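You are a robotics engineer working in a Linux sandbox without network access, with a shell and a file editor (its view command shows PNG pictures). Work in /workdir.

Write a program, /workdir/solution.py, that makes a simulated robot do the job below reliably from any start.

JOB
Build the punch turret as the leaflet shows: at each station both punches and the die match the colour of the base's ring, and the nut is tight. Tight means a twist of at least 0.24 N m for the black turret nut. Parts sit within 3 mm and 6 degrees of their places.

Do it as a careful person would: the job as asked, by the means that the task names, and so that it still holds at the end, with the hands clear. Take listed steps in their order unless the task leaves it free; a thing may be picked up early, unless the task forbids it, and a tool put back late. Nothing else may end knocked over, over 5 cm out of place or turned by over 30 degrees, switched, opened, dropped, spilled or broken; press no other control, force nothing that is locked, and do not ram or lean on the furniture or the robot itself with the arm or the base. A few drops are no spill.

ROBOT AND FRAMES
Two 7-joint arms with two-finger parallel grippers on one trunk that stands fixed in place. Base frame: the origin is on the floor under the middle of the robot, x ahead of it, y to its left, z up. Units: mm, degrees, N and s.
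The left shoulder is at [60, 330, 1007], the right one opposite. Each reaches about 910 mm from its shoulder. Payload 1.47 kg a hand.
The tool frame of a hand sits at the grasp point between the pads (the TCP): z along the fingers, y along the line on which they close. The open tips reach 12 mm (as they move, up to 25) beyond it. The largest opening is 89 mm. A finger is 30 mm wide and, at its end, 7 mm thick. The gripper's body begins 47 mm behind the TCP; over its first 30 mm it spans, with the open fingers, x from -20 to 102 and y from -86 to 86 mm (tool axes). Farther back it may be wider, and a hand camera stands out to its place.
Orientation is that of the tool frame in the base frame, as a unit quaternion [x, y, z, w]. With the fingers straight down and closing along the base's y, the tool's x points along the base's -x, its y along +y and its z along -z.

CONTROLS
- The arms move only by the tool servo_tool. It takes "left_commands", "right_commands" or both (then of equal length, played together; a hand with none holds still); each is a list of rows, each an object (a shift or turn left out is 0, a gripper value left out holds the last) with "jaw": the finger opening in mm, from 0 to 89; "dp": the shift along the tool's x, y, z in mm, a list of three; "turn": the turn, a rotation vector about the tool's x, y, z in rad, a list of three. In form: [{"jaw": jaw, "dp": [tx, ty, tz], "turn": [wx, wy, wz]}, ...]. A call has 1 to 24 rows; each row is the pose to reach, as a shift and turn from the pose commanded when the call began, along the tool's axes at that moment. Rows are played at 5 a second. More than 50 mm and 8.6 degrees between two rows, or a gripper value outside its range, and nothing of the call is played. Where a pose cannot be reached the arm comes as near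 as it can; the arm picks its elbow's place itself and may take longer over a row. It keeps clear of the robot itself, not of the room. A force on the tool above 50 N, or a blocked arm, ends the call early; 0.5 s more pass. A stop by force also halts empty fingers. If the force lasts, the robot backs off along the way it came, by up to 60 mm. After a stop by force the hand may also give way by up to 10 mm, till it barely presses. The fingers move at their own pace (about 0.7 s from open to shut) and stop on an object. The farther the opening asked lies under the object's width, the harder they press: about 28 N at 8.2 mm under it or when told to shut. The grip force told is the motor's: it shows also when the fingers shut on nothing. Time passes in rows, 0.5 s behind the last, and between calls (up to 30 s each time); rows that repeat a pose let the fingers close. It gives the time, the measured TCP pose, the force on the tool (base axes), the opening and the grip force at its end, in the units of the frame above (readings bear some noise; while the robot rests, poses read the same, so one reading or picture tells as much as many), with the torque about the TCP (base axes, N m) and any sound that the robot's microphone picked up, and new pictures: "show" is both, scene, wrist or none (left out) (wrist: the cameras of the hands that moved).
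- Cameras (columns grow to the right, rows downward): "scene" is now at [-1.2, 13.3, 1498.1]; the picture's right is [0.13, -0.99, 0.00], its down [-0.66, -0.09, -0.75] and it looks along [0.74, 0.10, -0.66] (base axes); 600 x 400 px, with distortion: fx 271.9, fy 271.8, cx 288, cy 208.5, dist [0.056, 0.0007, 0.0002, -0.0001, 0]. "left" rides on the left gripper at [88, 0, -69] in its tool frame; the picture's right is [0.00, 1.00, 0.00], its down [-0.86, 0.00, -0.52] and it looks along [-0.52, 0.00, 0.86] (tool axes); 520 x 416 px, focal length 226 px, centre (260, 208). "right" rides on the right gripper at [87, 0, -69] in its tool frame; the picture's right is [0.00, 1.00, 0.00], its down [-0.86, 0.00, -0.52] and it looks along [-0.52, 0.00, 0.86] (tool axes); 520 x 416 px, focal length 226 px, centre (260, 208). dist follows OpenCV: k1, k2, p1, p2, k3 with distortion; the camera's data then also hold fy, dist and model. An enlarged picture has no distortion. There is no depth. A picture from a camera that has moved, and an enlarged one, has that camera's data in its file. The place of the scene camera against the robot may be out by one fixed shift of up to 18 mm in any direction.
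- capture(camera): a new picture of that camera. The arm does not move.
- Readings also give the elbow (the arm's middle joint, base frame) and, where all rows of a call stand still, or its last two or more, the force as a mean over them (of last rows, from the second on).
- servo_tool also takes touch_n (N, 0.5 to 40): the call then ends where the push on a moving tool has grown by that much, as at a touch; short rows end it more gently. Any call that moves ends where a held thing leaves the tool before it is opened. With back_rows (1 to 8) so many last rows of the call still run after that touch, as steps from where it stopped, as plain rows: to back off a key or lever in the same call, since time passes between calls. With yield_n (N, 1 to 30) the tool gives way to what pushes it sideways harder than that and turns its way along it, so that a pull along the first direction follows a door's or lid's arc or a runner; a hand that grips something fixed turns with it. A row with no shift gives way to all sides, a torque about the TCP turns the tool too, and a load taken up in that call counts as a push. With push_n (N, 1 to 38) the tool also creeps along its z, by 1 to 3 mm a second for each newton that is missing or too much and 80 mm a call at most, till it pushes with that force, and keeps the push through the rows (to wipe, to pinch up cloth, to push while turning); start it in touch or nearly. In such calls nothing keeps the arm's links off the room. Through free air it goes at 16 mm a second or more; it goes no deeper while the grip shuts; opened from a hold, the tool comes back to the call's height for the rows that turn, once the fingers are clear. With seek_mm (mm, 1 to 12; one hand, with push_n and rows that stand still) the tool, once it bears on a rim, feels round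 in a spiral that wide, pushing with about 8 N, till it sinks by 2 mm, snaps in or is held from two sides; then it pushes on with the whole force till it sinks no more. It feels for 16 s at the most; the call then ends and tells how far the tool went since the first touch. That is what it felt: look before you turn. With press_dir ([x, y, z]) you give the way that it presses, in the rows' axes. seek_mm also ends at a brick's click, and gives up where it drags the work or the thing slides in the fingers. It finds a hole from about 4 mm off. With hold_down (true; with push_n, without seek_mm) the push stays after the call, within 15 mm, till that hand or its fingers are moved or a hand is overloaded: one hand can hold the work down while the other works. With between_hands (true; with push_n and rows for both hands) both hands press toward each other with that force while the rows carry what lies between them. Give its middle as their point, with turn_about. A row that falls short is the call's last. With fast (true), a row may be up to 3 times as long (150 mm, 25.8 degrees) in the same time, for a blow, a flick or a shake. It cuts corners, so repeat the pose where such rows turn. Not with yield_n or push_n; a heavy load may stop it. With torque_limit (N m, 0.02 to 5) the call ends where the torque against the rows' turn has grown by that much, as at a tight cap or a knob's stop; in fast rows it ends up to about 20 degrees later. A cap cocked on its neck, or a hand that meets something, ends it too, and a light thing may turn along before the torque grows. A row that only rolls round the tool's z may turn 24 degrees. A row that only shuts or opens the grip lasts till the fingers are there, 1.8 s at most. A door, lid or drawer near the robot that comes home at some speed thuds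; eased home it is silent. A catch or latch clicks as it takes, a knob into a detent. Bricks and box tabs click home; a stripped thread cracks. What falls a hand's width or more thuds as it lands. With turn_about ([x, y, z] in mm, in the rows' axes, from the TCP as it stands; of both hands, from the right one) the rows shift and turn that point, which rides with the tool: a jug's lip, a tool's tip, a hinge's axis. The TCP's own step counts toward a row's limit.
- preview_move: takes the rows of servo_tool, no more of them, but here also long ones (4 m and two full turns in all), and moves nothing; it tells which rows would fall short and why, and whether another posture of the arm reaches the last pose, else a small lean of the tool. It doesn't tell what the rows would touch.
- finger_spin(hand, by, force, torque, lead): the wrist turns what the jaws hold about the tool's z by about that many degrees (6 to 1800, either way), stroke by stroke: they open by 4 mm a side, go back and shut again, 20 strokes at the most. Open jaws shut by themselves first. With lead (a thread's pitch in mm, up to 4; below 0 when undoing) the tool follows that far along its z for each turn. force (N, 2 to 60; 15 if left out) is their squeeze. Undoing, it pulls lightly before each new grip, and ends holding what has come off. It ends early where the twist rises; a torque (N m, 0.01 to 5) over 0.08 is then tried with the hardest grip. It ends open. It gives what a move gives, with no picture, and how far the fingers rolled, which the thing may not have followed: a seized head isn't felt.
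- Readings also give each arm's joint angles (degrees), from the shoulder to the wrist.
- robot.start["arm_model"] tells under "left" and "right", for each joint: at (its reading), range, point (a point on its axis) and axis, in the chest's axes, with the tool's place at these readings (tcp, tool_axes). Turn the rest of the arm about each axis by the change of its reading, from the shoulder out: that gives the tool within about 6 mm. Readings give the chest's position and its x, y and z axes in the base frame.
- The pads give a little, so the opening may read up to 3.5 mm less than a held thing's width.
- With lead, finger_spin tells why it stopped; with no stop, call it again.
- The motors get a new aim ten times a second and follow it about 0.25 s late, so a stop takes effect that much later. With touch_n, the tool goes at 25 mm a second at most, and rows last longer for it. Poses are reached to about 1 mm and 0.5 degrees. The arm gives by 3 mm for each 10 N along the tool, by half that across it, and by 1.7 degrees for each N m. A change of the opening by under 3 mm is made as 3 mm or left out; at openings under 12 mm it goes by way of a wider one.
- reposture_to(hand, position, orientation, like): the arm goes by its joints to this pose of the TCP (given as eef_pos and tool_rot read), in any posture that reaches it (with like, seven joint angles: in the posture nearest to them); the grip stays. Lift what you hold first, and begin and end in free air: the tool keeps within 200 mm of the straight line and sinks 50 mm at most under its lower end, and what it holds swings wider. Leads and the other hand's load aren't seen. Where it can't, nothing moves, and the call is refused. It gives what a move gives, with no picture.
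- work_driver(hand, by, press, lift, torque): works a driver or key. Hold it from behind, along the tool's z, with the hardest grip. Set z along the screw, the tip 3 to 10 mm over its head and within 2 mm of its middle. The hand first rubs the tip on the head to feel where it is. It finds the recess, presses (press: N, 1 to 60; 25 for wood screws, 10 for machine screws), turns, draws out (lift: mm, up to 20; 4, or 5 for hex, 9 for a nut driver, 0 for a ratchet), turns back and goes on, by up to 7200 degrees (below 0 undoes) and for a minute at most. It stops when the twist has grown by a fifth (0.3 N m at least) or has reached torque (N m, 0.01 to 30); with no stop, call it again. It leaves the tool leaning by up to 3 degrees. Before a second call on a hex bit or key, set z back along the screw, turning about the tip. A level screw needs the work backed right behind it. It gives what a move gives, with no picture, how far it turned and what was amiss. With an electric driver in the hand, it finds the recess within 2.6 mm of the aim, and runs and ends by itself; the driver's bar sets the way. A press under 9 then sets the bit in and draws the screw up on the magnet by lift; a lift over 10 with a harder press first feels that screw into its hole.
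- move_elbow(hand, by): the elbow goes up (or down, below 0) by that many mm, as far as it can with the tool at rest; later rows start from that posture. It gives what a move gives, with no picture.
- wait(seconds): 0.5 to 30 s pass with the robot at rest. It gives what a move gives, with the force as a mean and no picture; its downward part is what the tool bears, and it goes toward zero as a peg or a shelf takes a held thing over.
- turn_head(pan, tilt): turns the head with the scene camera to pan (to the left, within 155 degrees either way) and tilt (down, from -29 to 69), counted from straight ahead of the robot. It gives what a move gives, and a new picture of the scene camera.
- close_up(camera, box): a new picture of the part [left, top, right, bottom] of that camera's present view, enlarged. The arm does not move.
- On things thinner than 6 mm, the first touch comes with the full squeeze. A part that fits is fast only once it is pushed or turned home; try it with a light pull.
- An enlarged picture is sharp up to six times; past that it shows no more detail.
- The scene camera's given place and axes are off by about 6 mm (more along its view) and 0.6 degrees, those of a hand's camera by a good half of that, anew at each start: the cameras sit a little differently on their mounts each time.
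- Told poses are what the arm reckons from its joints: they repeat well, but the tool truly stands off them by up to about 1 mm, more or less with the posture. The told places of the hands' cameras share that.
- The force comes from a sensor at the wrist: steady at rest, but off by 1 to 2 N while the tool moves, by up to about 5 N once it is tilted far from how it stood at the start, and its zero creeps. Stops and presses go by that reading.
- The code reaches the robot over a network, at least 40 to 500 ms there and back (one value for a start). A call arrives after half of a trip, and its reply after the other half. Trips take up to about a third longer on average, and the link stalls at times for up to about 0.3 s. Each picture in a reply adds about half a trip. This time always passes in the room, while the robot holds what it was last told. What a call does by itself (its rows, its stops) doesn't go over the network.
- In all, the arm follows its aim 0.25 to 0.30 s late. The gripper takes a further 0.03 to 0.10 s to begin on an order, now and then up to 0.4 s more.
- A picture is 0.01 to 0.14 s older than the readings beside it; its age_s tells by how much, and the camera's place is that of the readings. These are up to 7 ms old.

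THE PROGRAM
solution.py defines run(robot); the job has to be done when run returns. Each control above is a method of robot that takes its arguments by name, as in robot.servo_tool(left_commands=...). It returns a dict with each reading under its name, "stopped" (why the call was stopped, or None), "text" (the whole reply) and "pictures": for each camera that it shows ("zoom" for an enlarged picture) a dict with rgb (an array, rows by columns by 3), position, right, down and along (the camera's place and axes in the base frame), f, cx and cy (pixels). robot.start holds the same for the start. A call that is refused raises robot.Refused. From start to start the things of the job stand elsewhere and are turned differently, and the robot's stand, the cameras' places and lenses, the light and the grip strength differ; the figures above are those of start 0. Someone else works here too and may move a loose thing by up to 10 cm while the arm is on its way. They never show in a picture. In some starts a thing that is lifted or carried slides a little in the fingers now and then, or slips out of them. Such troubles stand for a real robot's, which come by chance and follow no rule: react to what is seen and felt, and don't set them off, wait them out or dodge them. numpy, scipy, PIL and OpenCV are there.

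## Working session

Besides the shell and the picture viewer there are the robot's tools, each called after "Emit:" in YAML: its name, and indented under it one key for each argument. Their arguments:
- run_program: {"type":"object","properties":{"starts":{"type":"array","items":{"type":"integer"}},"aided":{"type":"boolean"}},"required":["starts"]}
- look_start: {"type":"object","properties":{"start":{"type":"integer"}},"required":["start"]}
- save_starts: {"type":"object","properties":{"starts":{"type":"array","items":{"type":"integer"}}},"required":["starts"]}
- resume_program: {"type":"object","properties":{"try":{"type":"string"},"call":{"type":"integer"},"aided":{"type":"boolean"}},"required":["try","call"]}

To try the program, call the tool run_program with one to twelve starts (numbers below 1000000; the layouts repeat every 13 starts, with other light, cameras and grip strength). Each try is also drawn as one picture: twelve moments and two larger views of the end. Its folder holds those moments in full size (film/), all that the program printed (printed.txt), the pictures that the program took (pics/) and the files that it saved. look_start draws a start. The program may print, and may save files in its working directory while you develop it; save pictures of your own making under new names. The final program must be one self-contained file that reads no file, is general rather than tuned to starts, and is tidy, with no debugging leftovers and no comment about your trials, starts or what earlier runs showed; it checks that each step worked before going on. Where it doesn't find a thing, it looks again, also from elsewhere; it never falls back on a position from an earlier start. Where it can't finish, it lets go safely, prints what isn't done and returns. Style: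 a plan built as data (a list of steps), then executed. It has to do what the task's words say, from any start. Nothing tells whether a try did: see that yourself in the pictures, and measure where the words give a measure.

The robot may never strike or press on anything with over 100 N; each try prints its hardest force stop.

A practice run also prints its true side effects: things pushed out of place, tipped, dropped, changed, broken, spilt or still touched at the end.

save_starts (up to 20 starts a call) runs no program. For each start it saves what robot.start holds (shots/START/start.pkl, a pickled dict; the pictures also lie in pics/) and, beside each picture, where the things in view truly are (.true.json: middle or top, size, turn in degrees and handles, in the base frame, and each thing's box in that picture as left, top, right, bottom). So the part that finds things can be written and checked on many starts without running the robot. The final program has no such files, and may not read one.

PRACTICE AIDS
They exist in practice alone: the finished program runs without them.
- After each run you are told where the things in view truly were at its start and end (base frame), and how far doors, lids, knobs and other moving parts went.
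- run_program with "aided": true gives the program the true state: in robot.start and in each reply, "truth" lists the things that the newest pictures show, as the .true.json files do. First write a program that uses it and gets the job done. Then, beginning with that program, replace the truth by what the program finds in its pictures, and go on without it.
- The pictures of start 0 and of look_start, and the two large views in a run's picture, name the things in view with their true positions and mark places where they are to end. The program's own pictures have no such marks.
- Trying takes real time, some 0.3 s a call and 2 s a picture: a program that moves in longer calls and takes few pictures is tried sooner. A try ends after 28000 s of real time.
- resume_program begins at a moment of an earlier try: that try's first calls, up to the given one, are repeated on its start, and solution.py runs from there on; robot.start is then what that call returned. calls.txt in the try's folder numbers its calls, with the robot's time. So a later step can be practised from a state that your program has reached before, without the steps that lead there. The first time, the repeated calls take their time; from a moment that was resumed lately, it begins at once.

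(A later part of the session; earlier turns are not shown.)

View /workdir/dev/a.png

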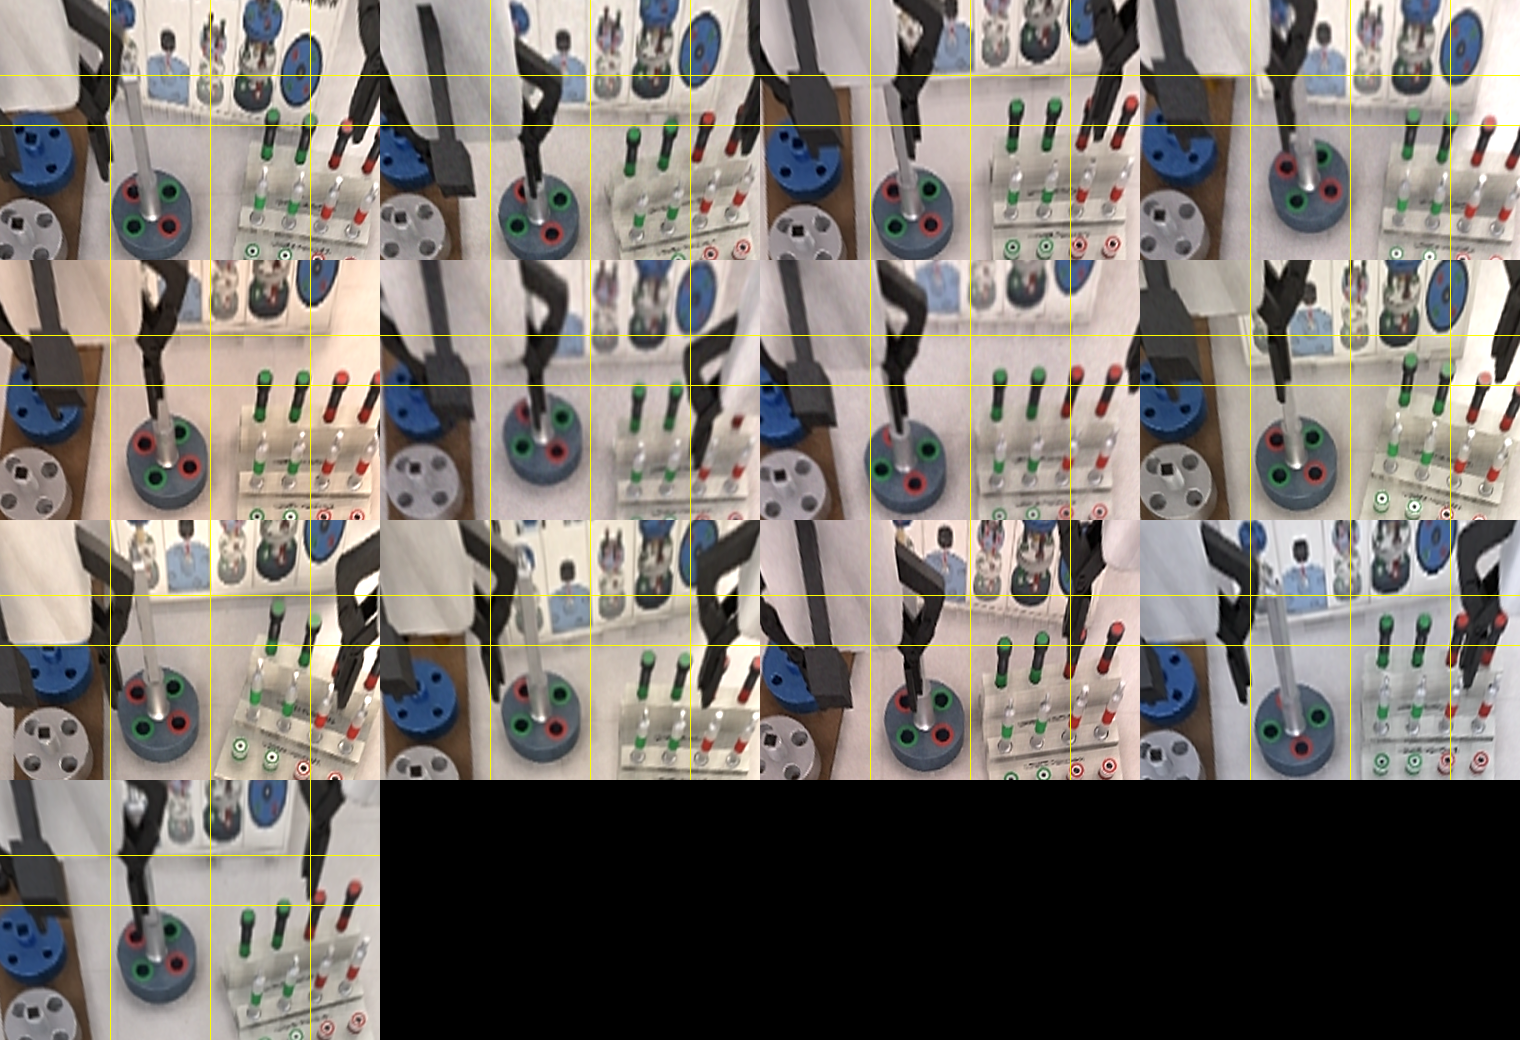

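```bash
cd /workdir; wc -l src/*.py; cat src/00_head.py src/10_parts.py src/20_kin.py
```

```text
   89 src/00_head.py
  174 src/10_parts.py
   67 src/20_kin.py
   73 src/25_shape.py
  174 src/27_view.py
  217 src/30_arm.py
  136 src/40_bench.py
  199 src/50_eyes.py
   88 src/60_plan.py
  316 src/70_job.py
   53 src/90_run.py
 1586 total
"""Builds the punch turret in the leaflet's order with a two-armed robot.

Units are mm, degrees and N.  A hand's attitude is given by its heading (the compass direction in which
the fingers point) and its tilt from straight down, with the hand camera on top.
"""
from collections import namedtuple
from functools import lru_cache, partial
from itertools import islice, product

import cv2
import numpy as np
from scipy.optimize import least_squares
from scipy.spatial.transform import Rotation as Rot

UP = np.array([0.0, 0.0, 1.0])


class Setback(Exception):
    """A step went wrong in a way that a fresh look and another attempt may mend."""


def unit(v):
    return v / np.maximum(np.linalg.norm(v, axis=-1, keepdims=True), 1e-9)


def length(v):
    return float(np.linalg.norm(v))


def compass(angle):
    angle = np.radians(angle)
    return np.stack([np.cos(angle), np.sin(angle), 0.0 * angle], -1)


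def bearing(v):
    return np.degrees(np.arctan2(v[1], v[0]))


def wrap(angle, period=360.0):
    return (angle + period / 2) % period - period / 2


def turn(vector):
    """Rotation matrix of a rotation vector in degrees."""
    return Rot.from_rotvec(np.radians(vector)).as_matrix()


def turn_of(rot):
    return np.degrees(Rot.from_matrix(rot).as_rotvec())


def attitude(heading, tilt):
    ahead, c, s = compass(heading), np.cos(np.radians(tilt)), np.sin(np.radians(tilt))
    x, z = c * ahead + s * UP, s * ahead - c * UP
    return np.array([x, np.cross(z, x), z]).T


class Pose:
    """A rigid placement: position p and rotation matrix rot."""

    def __init__(self, p, rot=np.eye(3)):
        self.p, self.rot = np.array(p, float), rot

    def __call__(self, points):
        return np.asarray(points, float) @ self.rot.T + self.p

    def __mul__(self, other):
        return Pose(self(other.p), self.rot @ other.rot)

    def inverse(self):
        return Pose(-self.rot.T @ self.p, self.rot.T)

    def shifted(self, step):
        return Pose(self.p + step, self.rot)

    def spun(self, angle):
        return Pose(self.p, self.rot @ turn(UP * angle))

    @property
    def axis(self):
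        return self.rot[:, 2]

    @property
    def yaw(self):
        return bearing(self.rot[:, 0])

    @property
    def lean(self):
        return np.degrees(np.arccos(np.clip(self.rot[2, 2], -1, 1)))
BENCH_HEIGHT, BENCH_EDGE = 890.0, 400.0
BASE_PLACE = Pose([575, 100, BENCH_HEIGHT]).spun(-3)
STATIONS = compass(45 + 90 * np.arange(4)) * 47.0
TIP_RADIUS = {'red': 5.0, 'green': 3.0}
PLATES = ('base', 'die table', 'guide')
REVERSIBLE = ('spacer', 'nut')

# solids: stacked cylinders (radius, bottom, top), measured from the foot; outlines: the cue that tells each
# from its background; circles and holes: (radius, height, cue inside or outside), round its axis or round
# each station; band: bottom and top of the coloured band on its wall; square: height of the square hole.
Shape = namedtuple('Shape', 'solids outlines circles holes band square', defaults=((), (), (), None, None))


@lru_cache(maxsize=None)
def shape_of(kind, colour):
    tip = TIP_RADIUS.get(colour, 0)
    return {
        'base': Shape([(76, 0, 30), (18, 30, 79), (12.8, 79, 201), (5, 201, 216)],
                      holes=[(20.5, 30, '+ring'), (14.4, 30, '-ring')]),
        'lower punch': Shape([(12.4, 0, 8), (9.5, 8, 72), (tip, 72, 90)], 3 * ['any'], band=(34, 54)),
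        'die table': Shape([(67.7, 0, 27), (17.7, 27, 49)], 2 * ['any'], holes=[(15.9, 27, '+any')], square=49),
        'die': Shape([(14.8, 0, 22)], band=(8.3, 13.3), circles=[
            (13.65, 22, f'+{colour}'), (9, 22, f'-{colour}'), (14.3, 0, '+any'), (tip + 0.5, 0, '+dark')]),
        'spacer': Shape([(18, 0, 42)], ['any'], [(r, z, cue) for z in (0, 42)
                                                 for r, cue in ((17.9, '+brass'), (13.3, '-brass'))]),
        'guide': Shape([(67.5, 0, 22), (17.6, 22, 36)], ['blue', 'any'], holes=[(10.4, 22, '+any')], square=36),
        'nut': Shape([(17.8, 0, 16)], ['dark'], [(5.1, 0, '+any'), (5.1, 16, '+any')]),
        'upper punch': Shape([(tip, 0, 16), (9.5, 16, 85), (12.1, 85, 95)], 3 * ['dark'], [(9.05, 95, f'+{colour}')],
                             band=(43, 60)),
        'board': Shape([(80, 0, 10)]),
        'rack plate': Shape([(50, 0, 8)]),
        'lower block': Shape([(20, 0, 17)]),
        'upper block': Shape([(22, 0, 50)]),
        'leaflet': Shape([(50, 0, 280)]),
    }[kind]


# The pads' lowest corner is `low` over the part's foot, and the part's axis is `ahead` of the pads' middle.
Grip = namedtuple('Grip', 'tilt low ahead width')

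# stock: height of the foot over the bench as the part is laid out, and what holds it there; plate and seat:
# the plate that takes it and the height of its foot over that plate's; fall: how far it may sink into its
# seat by itself; grips: those for a part that stands, the usual one first; side_grips: those for one that lies.
Handling = namedtuple('Handling', 'stock holder plate seat fall grips side_grips', defaults=[()])
HANDLING = {
    'base': Handling(0, None, None, 0, 0, [Grip(60, 83, 5, 20), Grip(45, 83, 5, 20)]),
    'lower punch': Handling(8, 'lower block', 'base', 14, 0, [Grip(60, 36.5, 10, 19), Grip(25, 52, 0, 19)],
                            [Grip(60, 33, 17, 19), Grip(72, 33, 16, 19), Grip(45, 42, 17, 19)]),
    'die table': Handling(10, 'board', 'base', 79, 0, [Grip(45, 29.5, 4, 36), Grip(25, 29.5, 0, 36)]),
    'die': Handling(8, 'rack plate', 'die table', 12, 12,
                    [Grip(60, 8, 8.5, 29.5), Grip(25, 8, 0, 29.5), Grip(60, 16.5, 10, 29.5)],
                    [Grip(68, 5.5, 11.5, 29.5), Grip(45, 1.5, 12.5, 29.5)]),
    'spacer': Handling(10, 'board', 'die table', 49, 0, [Grip(45, 15, 3, 36), Grip(25, 15, 0, 36)],
                       [Grip(60, 10, 9.5, 36), Grip(45, 6, 9.5, 36)]),
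    'guide': Handling(10, 'board', 'die table', 91, 0, [Grip(45, 24, 4, 35), Grip(25, 24, 0, 35)]),
    'nut': Handling(10, 'board', 'guide', 45, 0, [Grip(45, 3, 4, 35), Grip(25, 3, 0, 35)], [Grip(68, 2.5, 9, 35)]),
    'upper punch': Handling(8, 'upper block', 'guide', -62, 52,
                            [Grip(60, 83.5, 10, 24.5), Grip(50, 83.5, 5, 24.5), Grip(60, 55, 10, 19)],
                            [Grip(60, 43, 17, 19), Grip(72, 43, 16, 19)]),
}
KIT = ([(kind, None) for kind in PLATES + REVERSIBLE]
       + [(kind, colour) for kind in ('lower punch', 'die', 'upper punch') for colour in 2 * list(TIP_RADIUS)])


class Part:
    """A thing of the kit and where it is believed to be: its foot, with its axis along z."""

    def __init__(self, kind, colour=None, pose=None):
        self.kind, self.colour, self.pose = kind, colour, pose
        self.shape = shape_of(kind, colour)
        self.height = self.shape.solids[-1][2]
        self.radius = max(r for r, _, _ in self.shape.solids)
        self.fitted = self.lost = False

    def __str__(self):
        return f'{self.colour} {self.kind}' if self.colour else self.kind

    def at(self, pose):
        return Part(self.kind, self.colour, pose)

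    @property
    def middle(self):
        return self.pose(UP * self.height / 2)

    @property
    def lies(self):
        return 45 < self.pose.lean < 135

    def reversed(self, pose):
        """The pose that fills the same room with the part's ends exchanged."""
        return pose * Pose(UP * self.height, turn([180, 0, 0]))

    def attitudes(self, tumbled):
        """The poses in which it can rest on the origin."""
        poses = [Pose([0, 0, 0]).spun(yaw) for yaw in (range(-40, 50, 10) if self.kind in PLATES else [0])]
        if tumbled and self.kind not in PLATES:
            if self.kind in ('die', 'upper punch'):
                poses.append(self.reversed(poses[0]))
            for way in range(0, 180 if self.kind in REVERSIBLE else 360, 10 if self.height > 50 else 20):
                poses.append(Pose(UP * self.radius - compass(way) * self.height / 2, turn(UP * way) @ turn([0, 90, 0])))
        return poses

    def hull(self):
        """Points on its surface and axis, in its own frame."""
        ring = np.vstack([compass(np.arange(0, 360, 15)), np.zeros(3)])
        return np.vstack([ring * r + z * UP for r, bottom, top in self.shape.solids for z in (bottom, top)])

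    def columns(self):
        """Upright columns (x, y, radius, top) that contain it."""
        if self.pose.lean < 10:
            return [(*self.pose.p[:2], r, self.pose.p[2] + top) for r, _, top in self.shape.solids]
        return [(*p[:2], r, p[2] + r) for r, bottom, top in self.shape.solids
                for p in self.pose(np.linspace(bottom, top, 6)[:, None] * UP)]

    def hides(self, points, eye):
        """Which of the points it hides from an eye."""
        back = self.pose.inverse()
        start = back(points)
        ray = back(eye) - start
        radius, bottom, top = np.array(self.shape.solids, float).T[:, :, None]
        rise = np.where(abs(ray[:, 2]) < 1e-6, 1e-6, ray[:, 2])
        ends = (np.array([bottom + 0.3, top - 0.3]) - start[:, 2]) / rise
        enter, leave = np.maximum(ends.min(0), 0), np.minimum(ends.max(0), 1)
        nearest = -(start[:, :2] * ray[:, :2]).sum(1) / ((ray[:, :2] ** 2).sum(1) + 1e-9)
        passing = start[:, :2] + np.clip(nearest, enter, leave)[..., None] * ray[:, :2]
        return ((enter < leave) & (np.linalg.norm(passing, axis=-1) < radius - 0.3)).any(0)

    def edges(self, eye):
        """The edges that face an eye, as rows of point, direction, way to the cue's side, and cue."""
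        eye, shape, rows = self.pose.inverse()(eye), self.shape, []

        def add(points, along, across, cue):
            channel, sign = CUES[cue]
            rows.append(np.column_stack([*np.broadcast_arrays(points, along, sign * across),
                                         np.full(len(points), channel)]))

        def spokes(radius):
            return compass(np.linspace(0, 360, int(np.clip(3 * radius, 16, 72)), endpoint=False))

        def circle(out, radius, centre, across, cue):
            add(centre + out * radius, np.cross(UP, out), across, cue)

        def walls(radius, bottom, top, cue):
            half = np.degrees(np.arccos(min(1, radius / np.hypot(*eye[:2]))))
            heights = np.arange(bottom + 1.5, top - 1, 2.5)[:, None] * UP
            for out in compass(bearing(eye) + np.array([half, -half])) if half > 25 else ():
                add(out * radius + heights, UP, -out, cue)

        for (radius, bottom, top), outline in zip(shape.solids, shape.outlines):
            out = spokes(radius)
            walls(radius, bottom, top, outline)
            for z, face_seen in ((bottom, eye[2] < bottom), (top, eye[2] > top)):
                wall_seen = out @ eye > radius
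                shown = wall_seen | face_seen if outline == 'any' else wall_seen != face_seen
                inward = -out[shown] * radius + UP * ((bottom + top) / 2 - z)
                circle(out[shown], radius, z * UP, inward, outline)
        for marks, centres in ((shape.circles, [np.zeros(3)]), (shape.holes, STATIONS)):
            for (radius, z, cue), centre in product(marks, centres):
                if (eye[2] > z) == (z > 0):
                    out = spokes(radius)
                    circle(out, radius, centre + z * UP, -out if cue[0] == '+' else out, cue[1:])
        if shape.band:
            radius = next(r for r, _, top in shape.solids if top > shape.band[1])
            out = spokes(radius)
            out = out[(unit(eye - out * radius - shape.band[1] * UP) * out).sum(1) > 0.12]
            walls(radius, *shape.band, self.colour)
            for z, way in zip(shape.band, (UP, -UP)):
                circle(out, radius, z * UP, way, self.colour)
        for out in compass(np.arange(0, 360, 90)) if shape.square else ():
            side = np.cross(UP, out)
            add(out * 10.3 + shape.square * UP + np.linspace(-8, 8, 9)[:, None] * side, side, out, 'any')
        rows = np.vstack(rows or [np.zeros((0, 10))])
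        return np.column_stack([self.pose(rows[:, :3]), rows[:, 3:6] @ self.pose.rot.T,
                                rows[:, 6:9] @ self.pose.rot.T, rows[:, 9]])
class Kinematics:
    """Forward and closed-form inverse kinematics of one arm; joint 7 is the free parameter."""

    def __init__(self, start, side):
        model = start['arm_model'][side]
        chest = np.array(start['chest position'], float)
        self.at = np.radians(model['at'])
        self.low, self.high = np.radians(model['range']).T
        self.points = np.array(model['point']) + chest
        self.axes = unit(np.array(model['axis'], float))
        self.tcp = np.array(model['tcp']) + chest
        self.tool = Rot.from_matrix(np.array(model['tool_axes']).T).as_matrix()
        tcp, _, points, axes = self.forward(np.zeros(7))
        self.shoulder = points[0]
        self.sense = np.sign(axes[0, 2])
        self.upper = (points[3] - points[0])[[0, 2]]
        self.fore = (points[5] - points[3])[[0, 2]]
        self.hand = (tcp - points[5])[[0, 2]]

    def forward(self, q):
        rot, shift, points, axes = np.eye(3), np.zeros(3), [], []
        turns = Rot.from_rotvec(self.axes * (q - self.at)[:, None]).as_matrix()
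        for point, axis, turn in zip(self.points, self.axes, turns):
            points.append(rot @ point + shift)
            axes.append(rot @ axis)
            shift = shift + rot @ (point - turn @ point)
            rot = rot @ turn
        return rot @ self.tcp + shift, rot @ self.tool, np.array(points), np.array(axes)

    def postures(self, p, rot):
        """All postures (rad) for a pose, with their elbows, wrists and spare reach."""
        roll = np.tile(np.radians(np.arange(-170, 171, 2.5)), 2)
        branch = np.repeat([1, -1], len(roll) // 2)
        z = rot[:, 2]
        x6 = -np.cos(roll)[:, None] * rot[:, 0] + np.sin(roll)[:, None] * rot[:, 1]
        y6 = np.cross(z, x6)
        wrist = p - self.hand[1] * z - self.hand[0] * x6
        span = np.linalg.norm(wrist - self.shoulder, axis=1)
        d = (wrist - self.shoulder) / span[:, None]
        a, b = np.hypot(*self.upper), np.hypot(*self.fore)
        bend = (span ** 2 - a * a - b * b) / (2 * a * b)
        q4 = np.arccos(np.clip(bend, -1, 1)) + np.arctan2(*self.upper) - np.arctan2(*self.fore)
        c4, s4 = np.cos(q4), np.sin(q4)
        chord = np.arctan2(self.upper[0] + c4 * self.fore[0] + s4 * self.fore[1],
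                           self.upper[1] - s4 * self.fore[0] + c4 * self.fore[1])
        cone = q4 - chord
        along = (y6 * d).sum(1)
        e1 = unit(y6 - along[:, None] * d)
        k = -along / (np.tan(cone) * np.sqrt(1 - along ** 2) + 1e-9)
        side = k[:, None] * e1 + (branch * np.sqrt(np.clip(1 - k * k, 0, 1)))[:, None] * np.cross(d, e1)
        z3 = np.cos(chord)[:, None] * d - np.sin(chord)[:, None] * side
        x3 = np.sin(chord)[:, None] * d + np.cos(chord)[:, None] * side
        y3 = np.cross(z3, x3)
        z4 = c4[:, None] * z3 + s4[:, None] * x3
        x4 = np.cross(y3, z4)
        q5 = np.arctan2(-(y6 * x4).sum(1), (y6 * y3).sum(1))
        q6 = np.arctan2(np.cross(y6, z4) @ z, z4 @ z)
        elbow = self.shoulder + self.upper[0] * x3 + self.upper[1] * z3
        found = []
        for s in (1, -1):
            q = np.stack([self.sense * np.arctan2(s * z3[:, 1], s * z3[:, 0]),
                          s * np.arccos(np.clip(z3[:, 2], -1, 1)),
                          self.sense * np.arctan2(s * y3[:, 2], -s * x3[:, 2]),
                          q4, self.sense * q5, q6, self.sense * roll], 1)
            good = (abs(bend) < 1) & (abs(k) < 1) & ((q > self.low) & (q < self.high)).all(1)
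            found.append((q[good], elbow[good], wrist[good], (a + b - span)[good]))
        return [np.concatenate(column) for column in zip(*found)]
```

```bash
cd /workdir; cat src/25_shape.py src/27_view.py
```

```text
PAD_MIDDLE = np.array([0.0, 0.0, 4.5])

# The gripper as tapered blocks in the tool frame: middle and half size at either end.
BODY_BLOCKS = np.array([((0, 0, -47), (21, 48, 0), (0, 0, -160), (38, 48, 0)),
                        ((0, 0, -160), (40, 48, 0), (0, 0, -200), (42, 48, 0)),
                        ((-46, 0, -85), (11, 18, 0), (-46, 0, -122), (11, 18, 0)),
                        ((86, 0, -72), (15, 14, 0), (97, 0, -94), (15, 14, 0)),
                        ((80, 0, -97), (0, 5, 6), (35, 0, -125), (0, 5, 6))], float)


def finger_blocks(jaw):
    gap = jaw / 2
    tip = np.sqrt(55 ** 2 - (gap - 8) ** 2) - 30
    finger = np.array([((0, gap + 3.5, tip), (15, 3.5, 0), (0, gap + 3.5, tip - 40), (15, 3.5, 0)),
                       ((0, gap + 11, tip - 10), (9, 4, 0), (0, gap + 11, tip - 42), (9, 4, 0)),
                       ((0, gap + 12, tip - 42), (15, 8, 0), (0, 22, -60), (15, 8, 0)),
                       ((0, gap + 15, tip - 48), (8, 0, 9), (0, min(gap + 53, 86), tip - 72 - gap / 4), (8, 0, 9))])
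    return np.concatenate([finger, finger * [[1, -1, 1], [1, 1, 1], [1, -1, 1], [1, 1, 1]]])


@lru_cache(maxsize=None)
def hand_points(jaw):
    """Points on the gripper's surface, for clearance checks."""
    points = []
    for start, start_half, end, end_half in (*finger_blocks(jaw), *BODY_BLOCKS):
        pitch = 5 if start[2] > -45 else 9
        for t in np.linspace(0, 1, int(np.linalg.norm(end - start) / pitch) + 2):
            half = start_half + (end_half - start_half) * t
            ticks = [np.linspace(-1, 1, int(2 * h / pitch) + 2) if h else [0.0] for h in half]
            grid = np.stack(np.meshgrid(*ticks), -1).reshape(-1, 3)
            if 0 < t < 1:
                grid = grid[abs(grid).max(1) == 1]
            points.append(start + (end - start) * t + grid * half)
    return np.vstack(points)


def hold_of(grip):
    """The tool's pose in the frame of the part that it grips."""
    rot, tilt = attitude(0, grip.tilt), np.radians(grip.tilt)
    return Pose([-grip.ahead, 0, grip.low + 20 * np.cos(tilt) + 15 * np.sin(tilt)] - rot @ PAD_MIDDLE, rot)


def rear_of(tool):
    """The level direction in which the hand backs away."""
    return -unit((tool.axis + 0.01 * tool.rot[:, 0]) * [1, 1, 0])


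def offsets(points, columns):
    """How far each point is outside and over each upright column (x, y, radius, top) that comes near."""
    middle = points[:, :2].mean(0)
    span = np.hypot(*(points[:, :2] - middle).T).max()
    near = (np.hypot(*(columns[:, :2] - middle).T) - columns[:, 2] < span + 110)
    x, y, radius, top = columns[near & (columns[:, 3] > points[:, 2].min() - 110)].T
    return np.hypot(points[:, :1] - x, points[:, 1:2] - y) - radius, points[:, 2:] - top


def gaps(points, columns):
    """Distance of each point from the nearest column."""
    out, over = offsets(points, columns)
    return np.where((out > 0) & (over > 0), np.hypot(out, over), np.maximum(out, over)).min(1, initial=110)


def rise_to_clear(points, columns, margin):
    """How far the points must rise to be level with the top of every column within a margin of them."""
    out, over = offsets(points, columns)
    return -over[out < margin].min(initial=110)


def link_gaps(tool, elbows, wrists, columns):
    """Clearance of forearm and wrist, for each of several postures."""
    knuckle = tool([0, 0, -235])
    balls = [wrists + (elbows - wrists) * t for t in (0, 0.15, 0.3, 0.5, 0.75, 1)] + [(wrists + knuckle) / 2]
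    return gaps(np.vstack(balls), columns).reshape(len(balls), -1).min(0) - 60
# A cue names the channel in which an edge shows, and its sign there: log brightness, red against green,
# blue against yellow, and either ring colour.  The last one stands for a step in any channel.
CUES = {'dark': (0, -1), 'red': (1, 1), 'green': (1, -1), 'blue': (2, 1), 'brass': (2, -1), 'ring': (3, 1),
        'any': (4, 1)}
FAINTEST_STEP = np.array([0.016, 4.5, 4.0, 4.5], np.float32)
CUE_WEIGHT = np.array([1.0, 2.5, 1.5, 2.5, 1.0])
DIRECTIONS = 16
FINEST_PIXEL = 0.3


class View:
    """A picture, reduced by some factor, with its camera; mount corrects the camera's told pose."""

    def __init__(self, picture, mount, reduce=1.0, tool=None, jaw=0):
        axes = np.array([picture['right'], picture['down'], picture['along']]).T
        self.told, self.mount = Pose(picture['position'], Rot.from_matrix(axes).as_matrix()), mount
        rgb = cv2.resize(np.float32(picture['rgb']), None, fx=1 / reduce, fy=1 / reduce, interpolation=cv2.INTER_AREA)
        self.f, self.centre = picture['f'] / reduce, np.array([picture['cx'], picture['cy']]) / reduce - 0.5
        self.size = np.array(rgb.shape[1::-1])
        r, g, b = cv2.split(cv2.GaussianBlur(rgb, (0, 0), 0.9))
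        tint = r + b - 2 * g
        self.channels = np.dstack([np.log((r + g + b) / 3 + 15), tint, b - r, abs(tint)]) / FAINTEST_STEP
        self.free = np.zeros(rgb.shape[:2], np.uint8)
        self.free[3:-3, 3:-3] = 1
        self.maps = {}
        if tool is not None:
            self.mask_fingers(tool, jaw)

    @property
    def camera(self):
        return self.told * self.mount

    def project(self, points):
        seen = self.camera.inverse()(points)
        return self.centre + self.f * seen[..., :2] / np.maximum(seen[..., 2:], 1)

    def rays(self, pixels):
        flat = (np.asarray(pixels) - self.centre) / self.f
        return np.concatenate([flat, np.ones_like(flat[..., :1])], -1) @ self.camera.rot.T

    def pixel_size(self, point):
        return max(self.camera.inverse()(point)[2], 1) / self.f

    def shows(self, pixels):
        x, y = np.clip(np.round(pixels), 0, self.size - 1).astype(int).T
        return self.free[y, x] > 0

    def sample(self, pixels):
        return cv2.remap(self.channels, np.float32(pixels), None, cv2.INTER_LINEAR, borderMode=cv2.BORDER_REPLICATE)

    def mask_fingers(self, tool, jaw):
        corners = np.array(list(product((-1, 1), repeat=3)))
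        for start, start_half, end, end_half in finger_blocks(jaw):
            points = np.vstack([start + corners * (start_half + 0.8), end + corners * (end_half + 0.8)])
            outline = cv2.convexHull(np.int32(self.project(tool(points))))
            cv2.fillConvexPoly(self.free, outline, 0)

    def edges(self, parts, others):
        """The visible edge points of some parts: points, pixels, normals in the picture, and cues."""
        eye = self.camera.p
        rows = np.vstack([part.edges(eye) for part in parts])
        rows = rows[self.shows(self.project(rows[:, :3]))]
        for part in (*parts, *others):
            rows = rows[~part.hides(rows[:, :3], eye)]
        points, pixels = rows[:, :3], self.project(rows[:, :3])
        normals = unit(self.project(points + 0.1 * rows[:, 3:6]) - pixels)[:, ::-1] * [1, -1]
        side = ((self.project(points + 0.02 * rows[:, 6:9]) - pixels) * normals).sum(1)
        return points, pixels, normals * np.where(side < 0, -1, 1)[:, None], rows[:, 9].astype(int)

    def response(self, cue, direction):
        """How well each pixel's surroundings show an edge of one cue and direction, from 0 to 1."""
        if not self.maps:
            gx, gy = (cv2.Sobel(self.channels, cv2.CV_32F, *order) / 8 for order in ((1, 0), (0, 1)))
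            length = np.maximum(np.hypot(gx, gy), 1.5)
            self.maps['gradient'] = gx / length, gy / length
        if (cue, direction) not in self.maps:
            gx, gy = self.maps['gradient']
            c, s, _ = np.float32(compass(direction * 360 / DIRECTIONS))
            fit = abs(c * gx[..., :3] + s * gy[..., :3]).max(2) if cue == 4 else c * gx[..., cue] + s * gy[..., cue]
            self.maps[cue, direction] = cv2.dilate(np.maximum(fit, 0) ** 5, np.ones((3, 3)))
        return self.maps[cue, direction]

    def best_shift(self, parts, others, reach, taken=()):
        """Slides the parts' edges over the picture, avoiding the places of the parts that are taken.

        Gives the best match and its shift at constant height.
        """
        _, pixels, normals, cues = self.edges(parts, others)
        if len(cues) < 15:
            return 0.0, np.zeros(3)
        middle = parts[0].middle
        n = int(reach / self.pixel_size(middle)) + 1
        total = np.zeros((2 * n + 1, 2 * n + 1), np.float32)
        directions = np.round(bearing(normals.T) * DIRECTIONS / 360).astype(int) % DIRECTIONS
        for (x, y), cue, direction in zip(np.round(pixels).astype(int), cues, directions):
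            patch = self.response(cue, direction)[max(y - n, 0):y + n + 1, max(x - n, 0):x + n + 1]
            top, left = max(n - y, 0), max(n - x, 0)
            total[top:top + patch.shape[0], left:left + patch.shape[1]] += np.float32(CUE_WEIGHT[cue]) * patch
        for part in taken:
            where = self.project(part.middle) - self.project(middle) + n
            cv2.circle(total, np.int32(where).tolist(), int(1.4 * part.radius / self.pixel_size(middle)), 0, -1)
        _, best, _, where = cv2.minMaxLoc(cv2.GaussianBlur(total, (0, 0), 0.8))
        ray = self.rays(self.project(middle) + where - n)
        shift = self.camera.p + ray * (middle[2] - self.camera.p[2]) / min(ray[2], -0.1) - middle
        return best / CUE_WEIGHT[cues].sum(), shift

    def measure(self, parts, others, window):
        """Finds the picture's edges near the parts': points, normals of the edges' sight planes, weights."""
        points, pixels, normals, cues = self.edges(parts, others)
        if not len(cues):
            return points, points, np.zeros(0), np.zeros(0, bool)
        n = int(max(window / self.pixel_size(parts[0].middle), 2.5)) + 1
        profiles = self.sample(pixels[:, None] + normals[:, None] * np.arange(-n - 2, n + 3)[:, None])
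        steps = (profiles[:, 2:] - profiles[:, :-2]) / 2
        steps = np.dstack([steps, np.linalg.norm(steps[..., :3], axis=2)])[np.arange(len(cues)), :, cues]
        before, here, after = steps[:, :-2], steps[:, 1:-1], steps[:, 2:]
        peaks = (here >= before) & (here > after) & (here > 1)
        nearness = np.exp(-(np.arange(-n, n + 1) / n) ** 2)
        best = np.arange(len(cues)), np.argmax(peaks * np.sqrt(abs(here)) * nearness, 1)
        bend = np.minimum(before[best] - 2 * here[best] + after[best], -1e-6)
        offsets = best[1] - n + np.clip((before[best] - after[best]) / (2 * bend), -1, 1)
        found = pixels + normals * offsets[:, None]
        planes = unit(np.cross(self.rays(found), self.rays(found + normals[:, ::-1] * [1, -1])))
        return points, planes, CUE_WEIGHT[cues], peaks[best]


def align(parts, views, others, slack, window):
    """Moves the parts as one body onto their edges in the views; gives the share of their edges that it found.

    slack is the expected error of their pose: three shifts and three turns.
    """
    pivot = parts[0].middle
    stiffness = (np.array(slack) * np.repeat([1, np.pi / 180], 3)) ** -2.0
    total = np.zeros(6)
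    for reach in (window, window, *np.geomspace(window, 0.9, 5)[1:], 0.9):
        normal, pull = np.diag(stiffness), -stiffness * total
        hits = visible = 0.0
        for view in views:
            points, planes, weights, found = view.measure(parts, others, reach)
            miss = (planes * (points - view.camera.p)).sum(1)
            grain = max(0.3, 0.5 * view.pixel_size(pivot))
            rows = np.hstack([planes, np.cross(points - pivot, planes)])
            trust = found * weights / (1 + (miss / max(grain, reach / 2)) ** 2) ** 2 / grain ** 2 / 4
            normal += rows.T @ (rows * trust[:, None])
            pull -= rows.T @ (trust * miss)
            hits += weights[found & (abs(miss) < 2 * grain)].sum()
            visible += weights.sum()
        step = np.linalg.solve(normal, pull)
        total += step
        change = Pose(pivot + step[:3], turn(np.degrees(step[3:]))) * Pose(-pivot)
        for part in parts:
            part.pose = change * part.pose
    return hits / max(visible, 40)


def solve_mount(sightings, base, mount_slack, base_slack):
    """Fits a correction of a camera's mount and the base's pose to pairs of a view and the base's apparent pose in it.

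    Gives both, and the largest misfit of a station that is left.
    """
    centres = STATIONS + UP * shape_of('base', None).solids[0][2]
    seen = [view.camera.inverse()(pose(centres)) for view, pose in sightings]
    slack = np.concatenate([mount_slack, base_slack])

    def unpack(x):
        return Pose(x[:3], turn(x[3:6])), base.shifted(x[6:9]).spun(x[9])

    def misfit(x):
        mount, pose = unpack(x)
        expected = np.vstack([(view.camera * mount).inverse()(pose(centres)) for view, _ in sightings])
        return np.cross(unit(np.vstack(seen)), expected).ravel()

    best = least_squares(lambda x: np.concatenate([misfit(x) / 0.35, x / slack]), np.zeros(10), x_scale=slack).x
    return *unpack(best), abs(misfit(best)).max()
```

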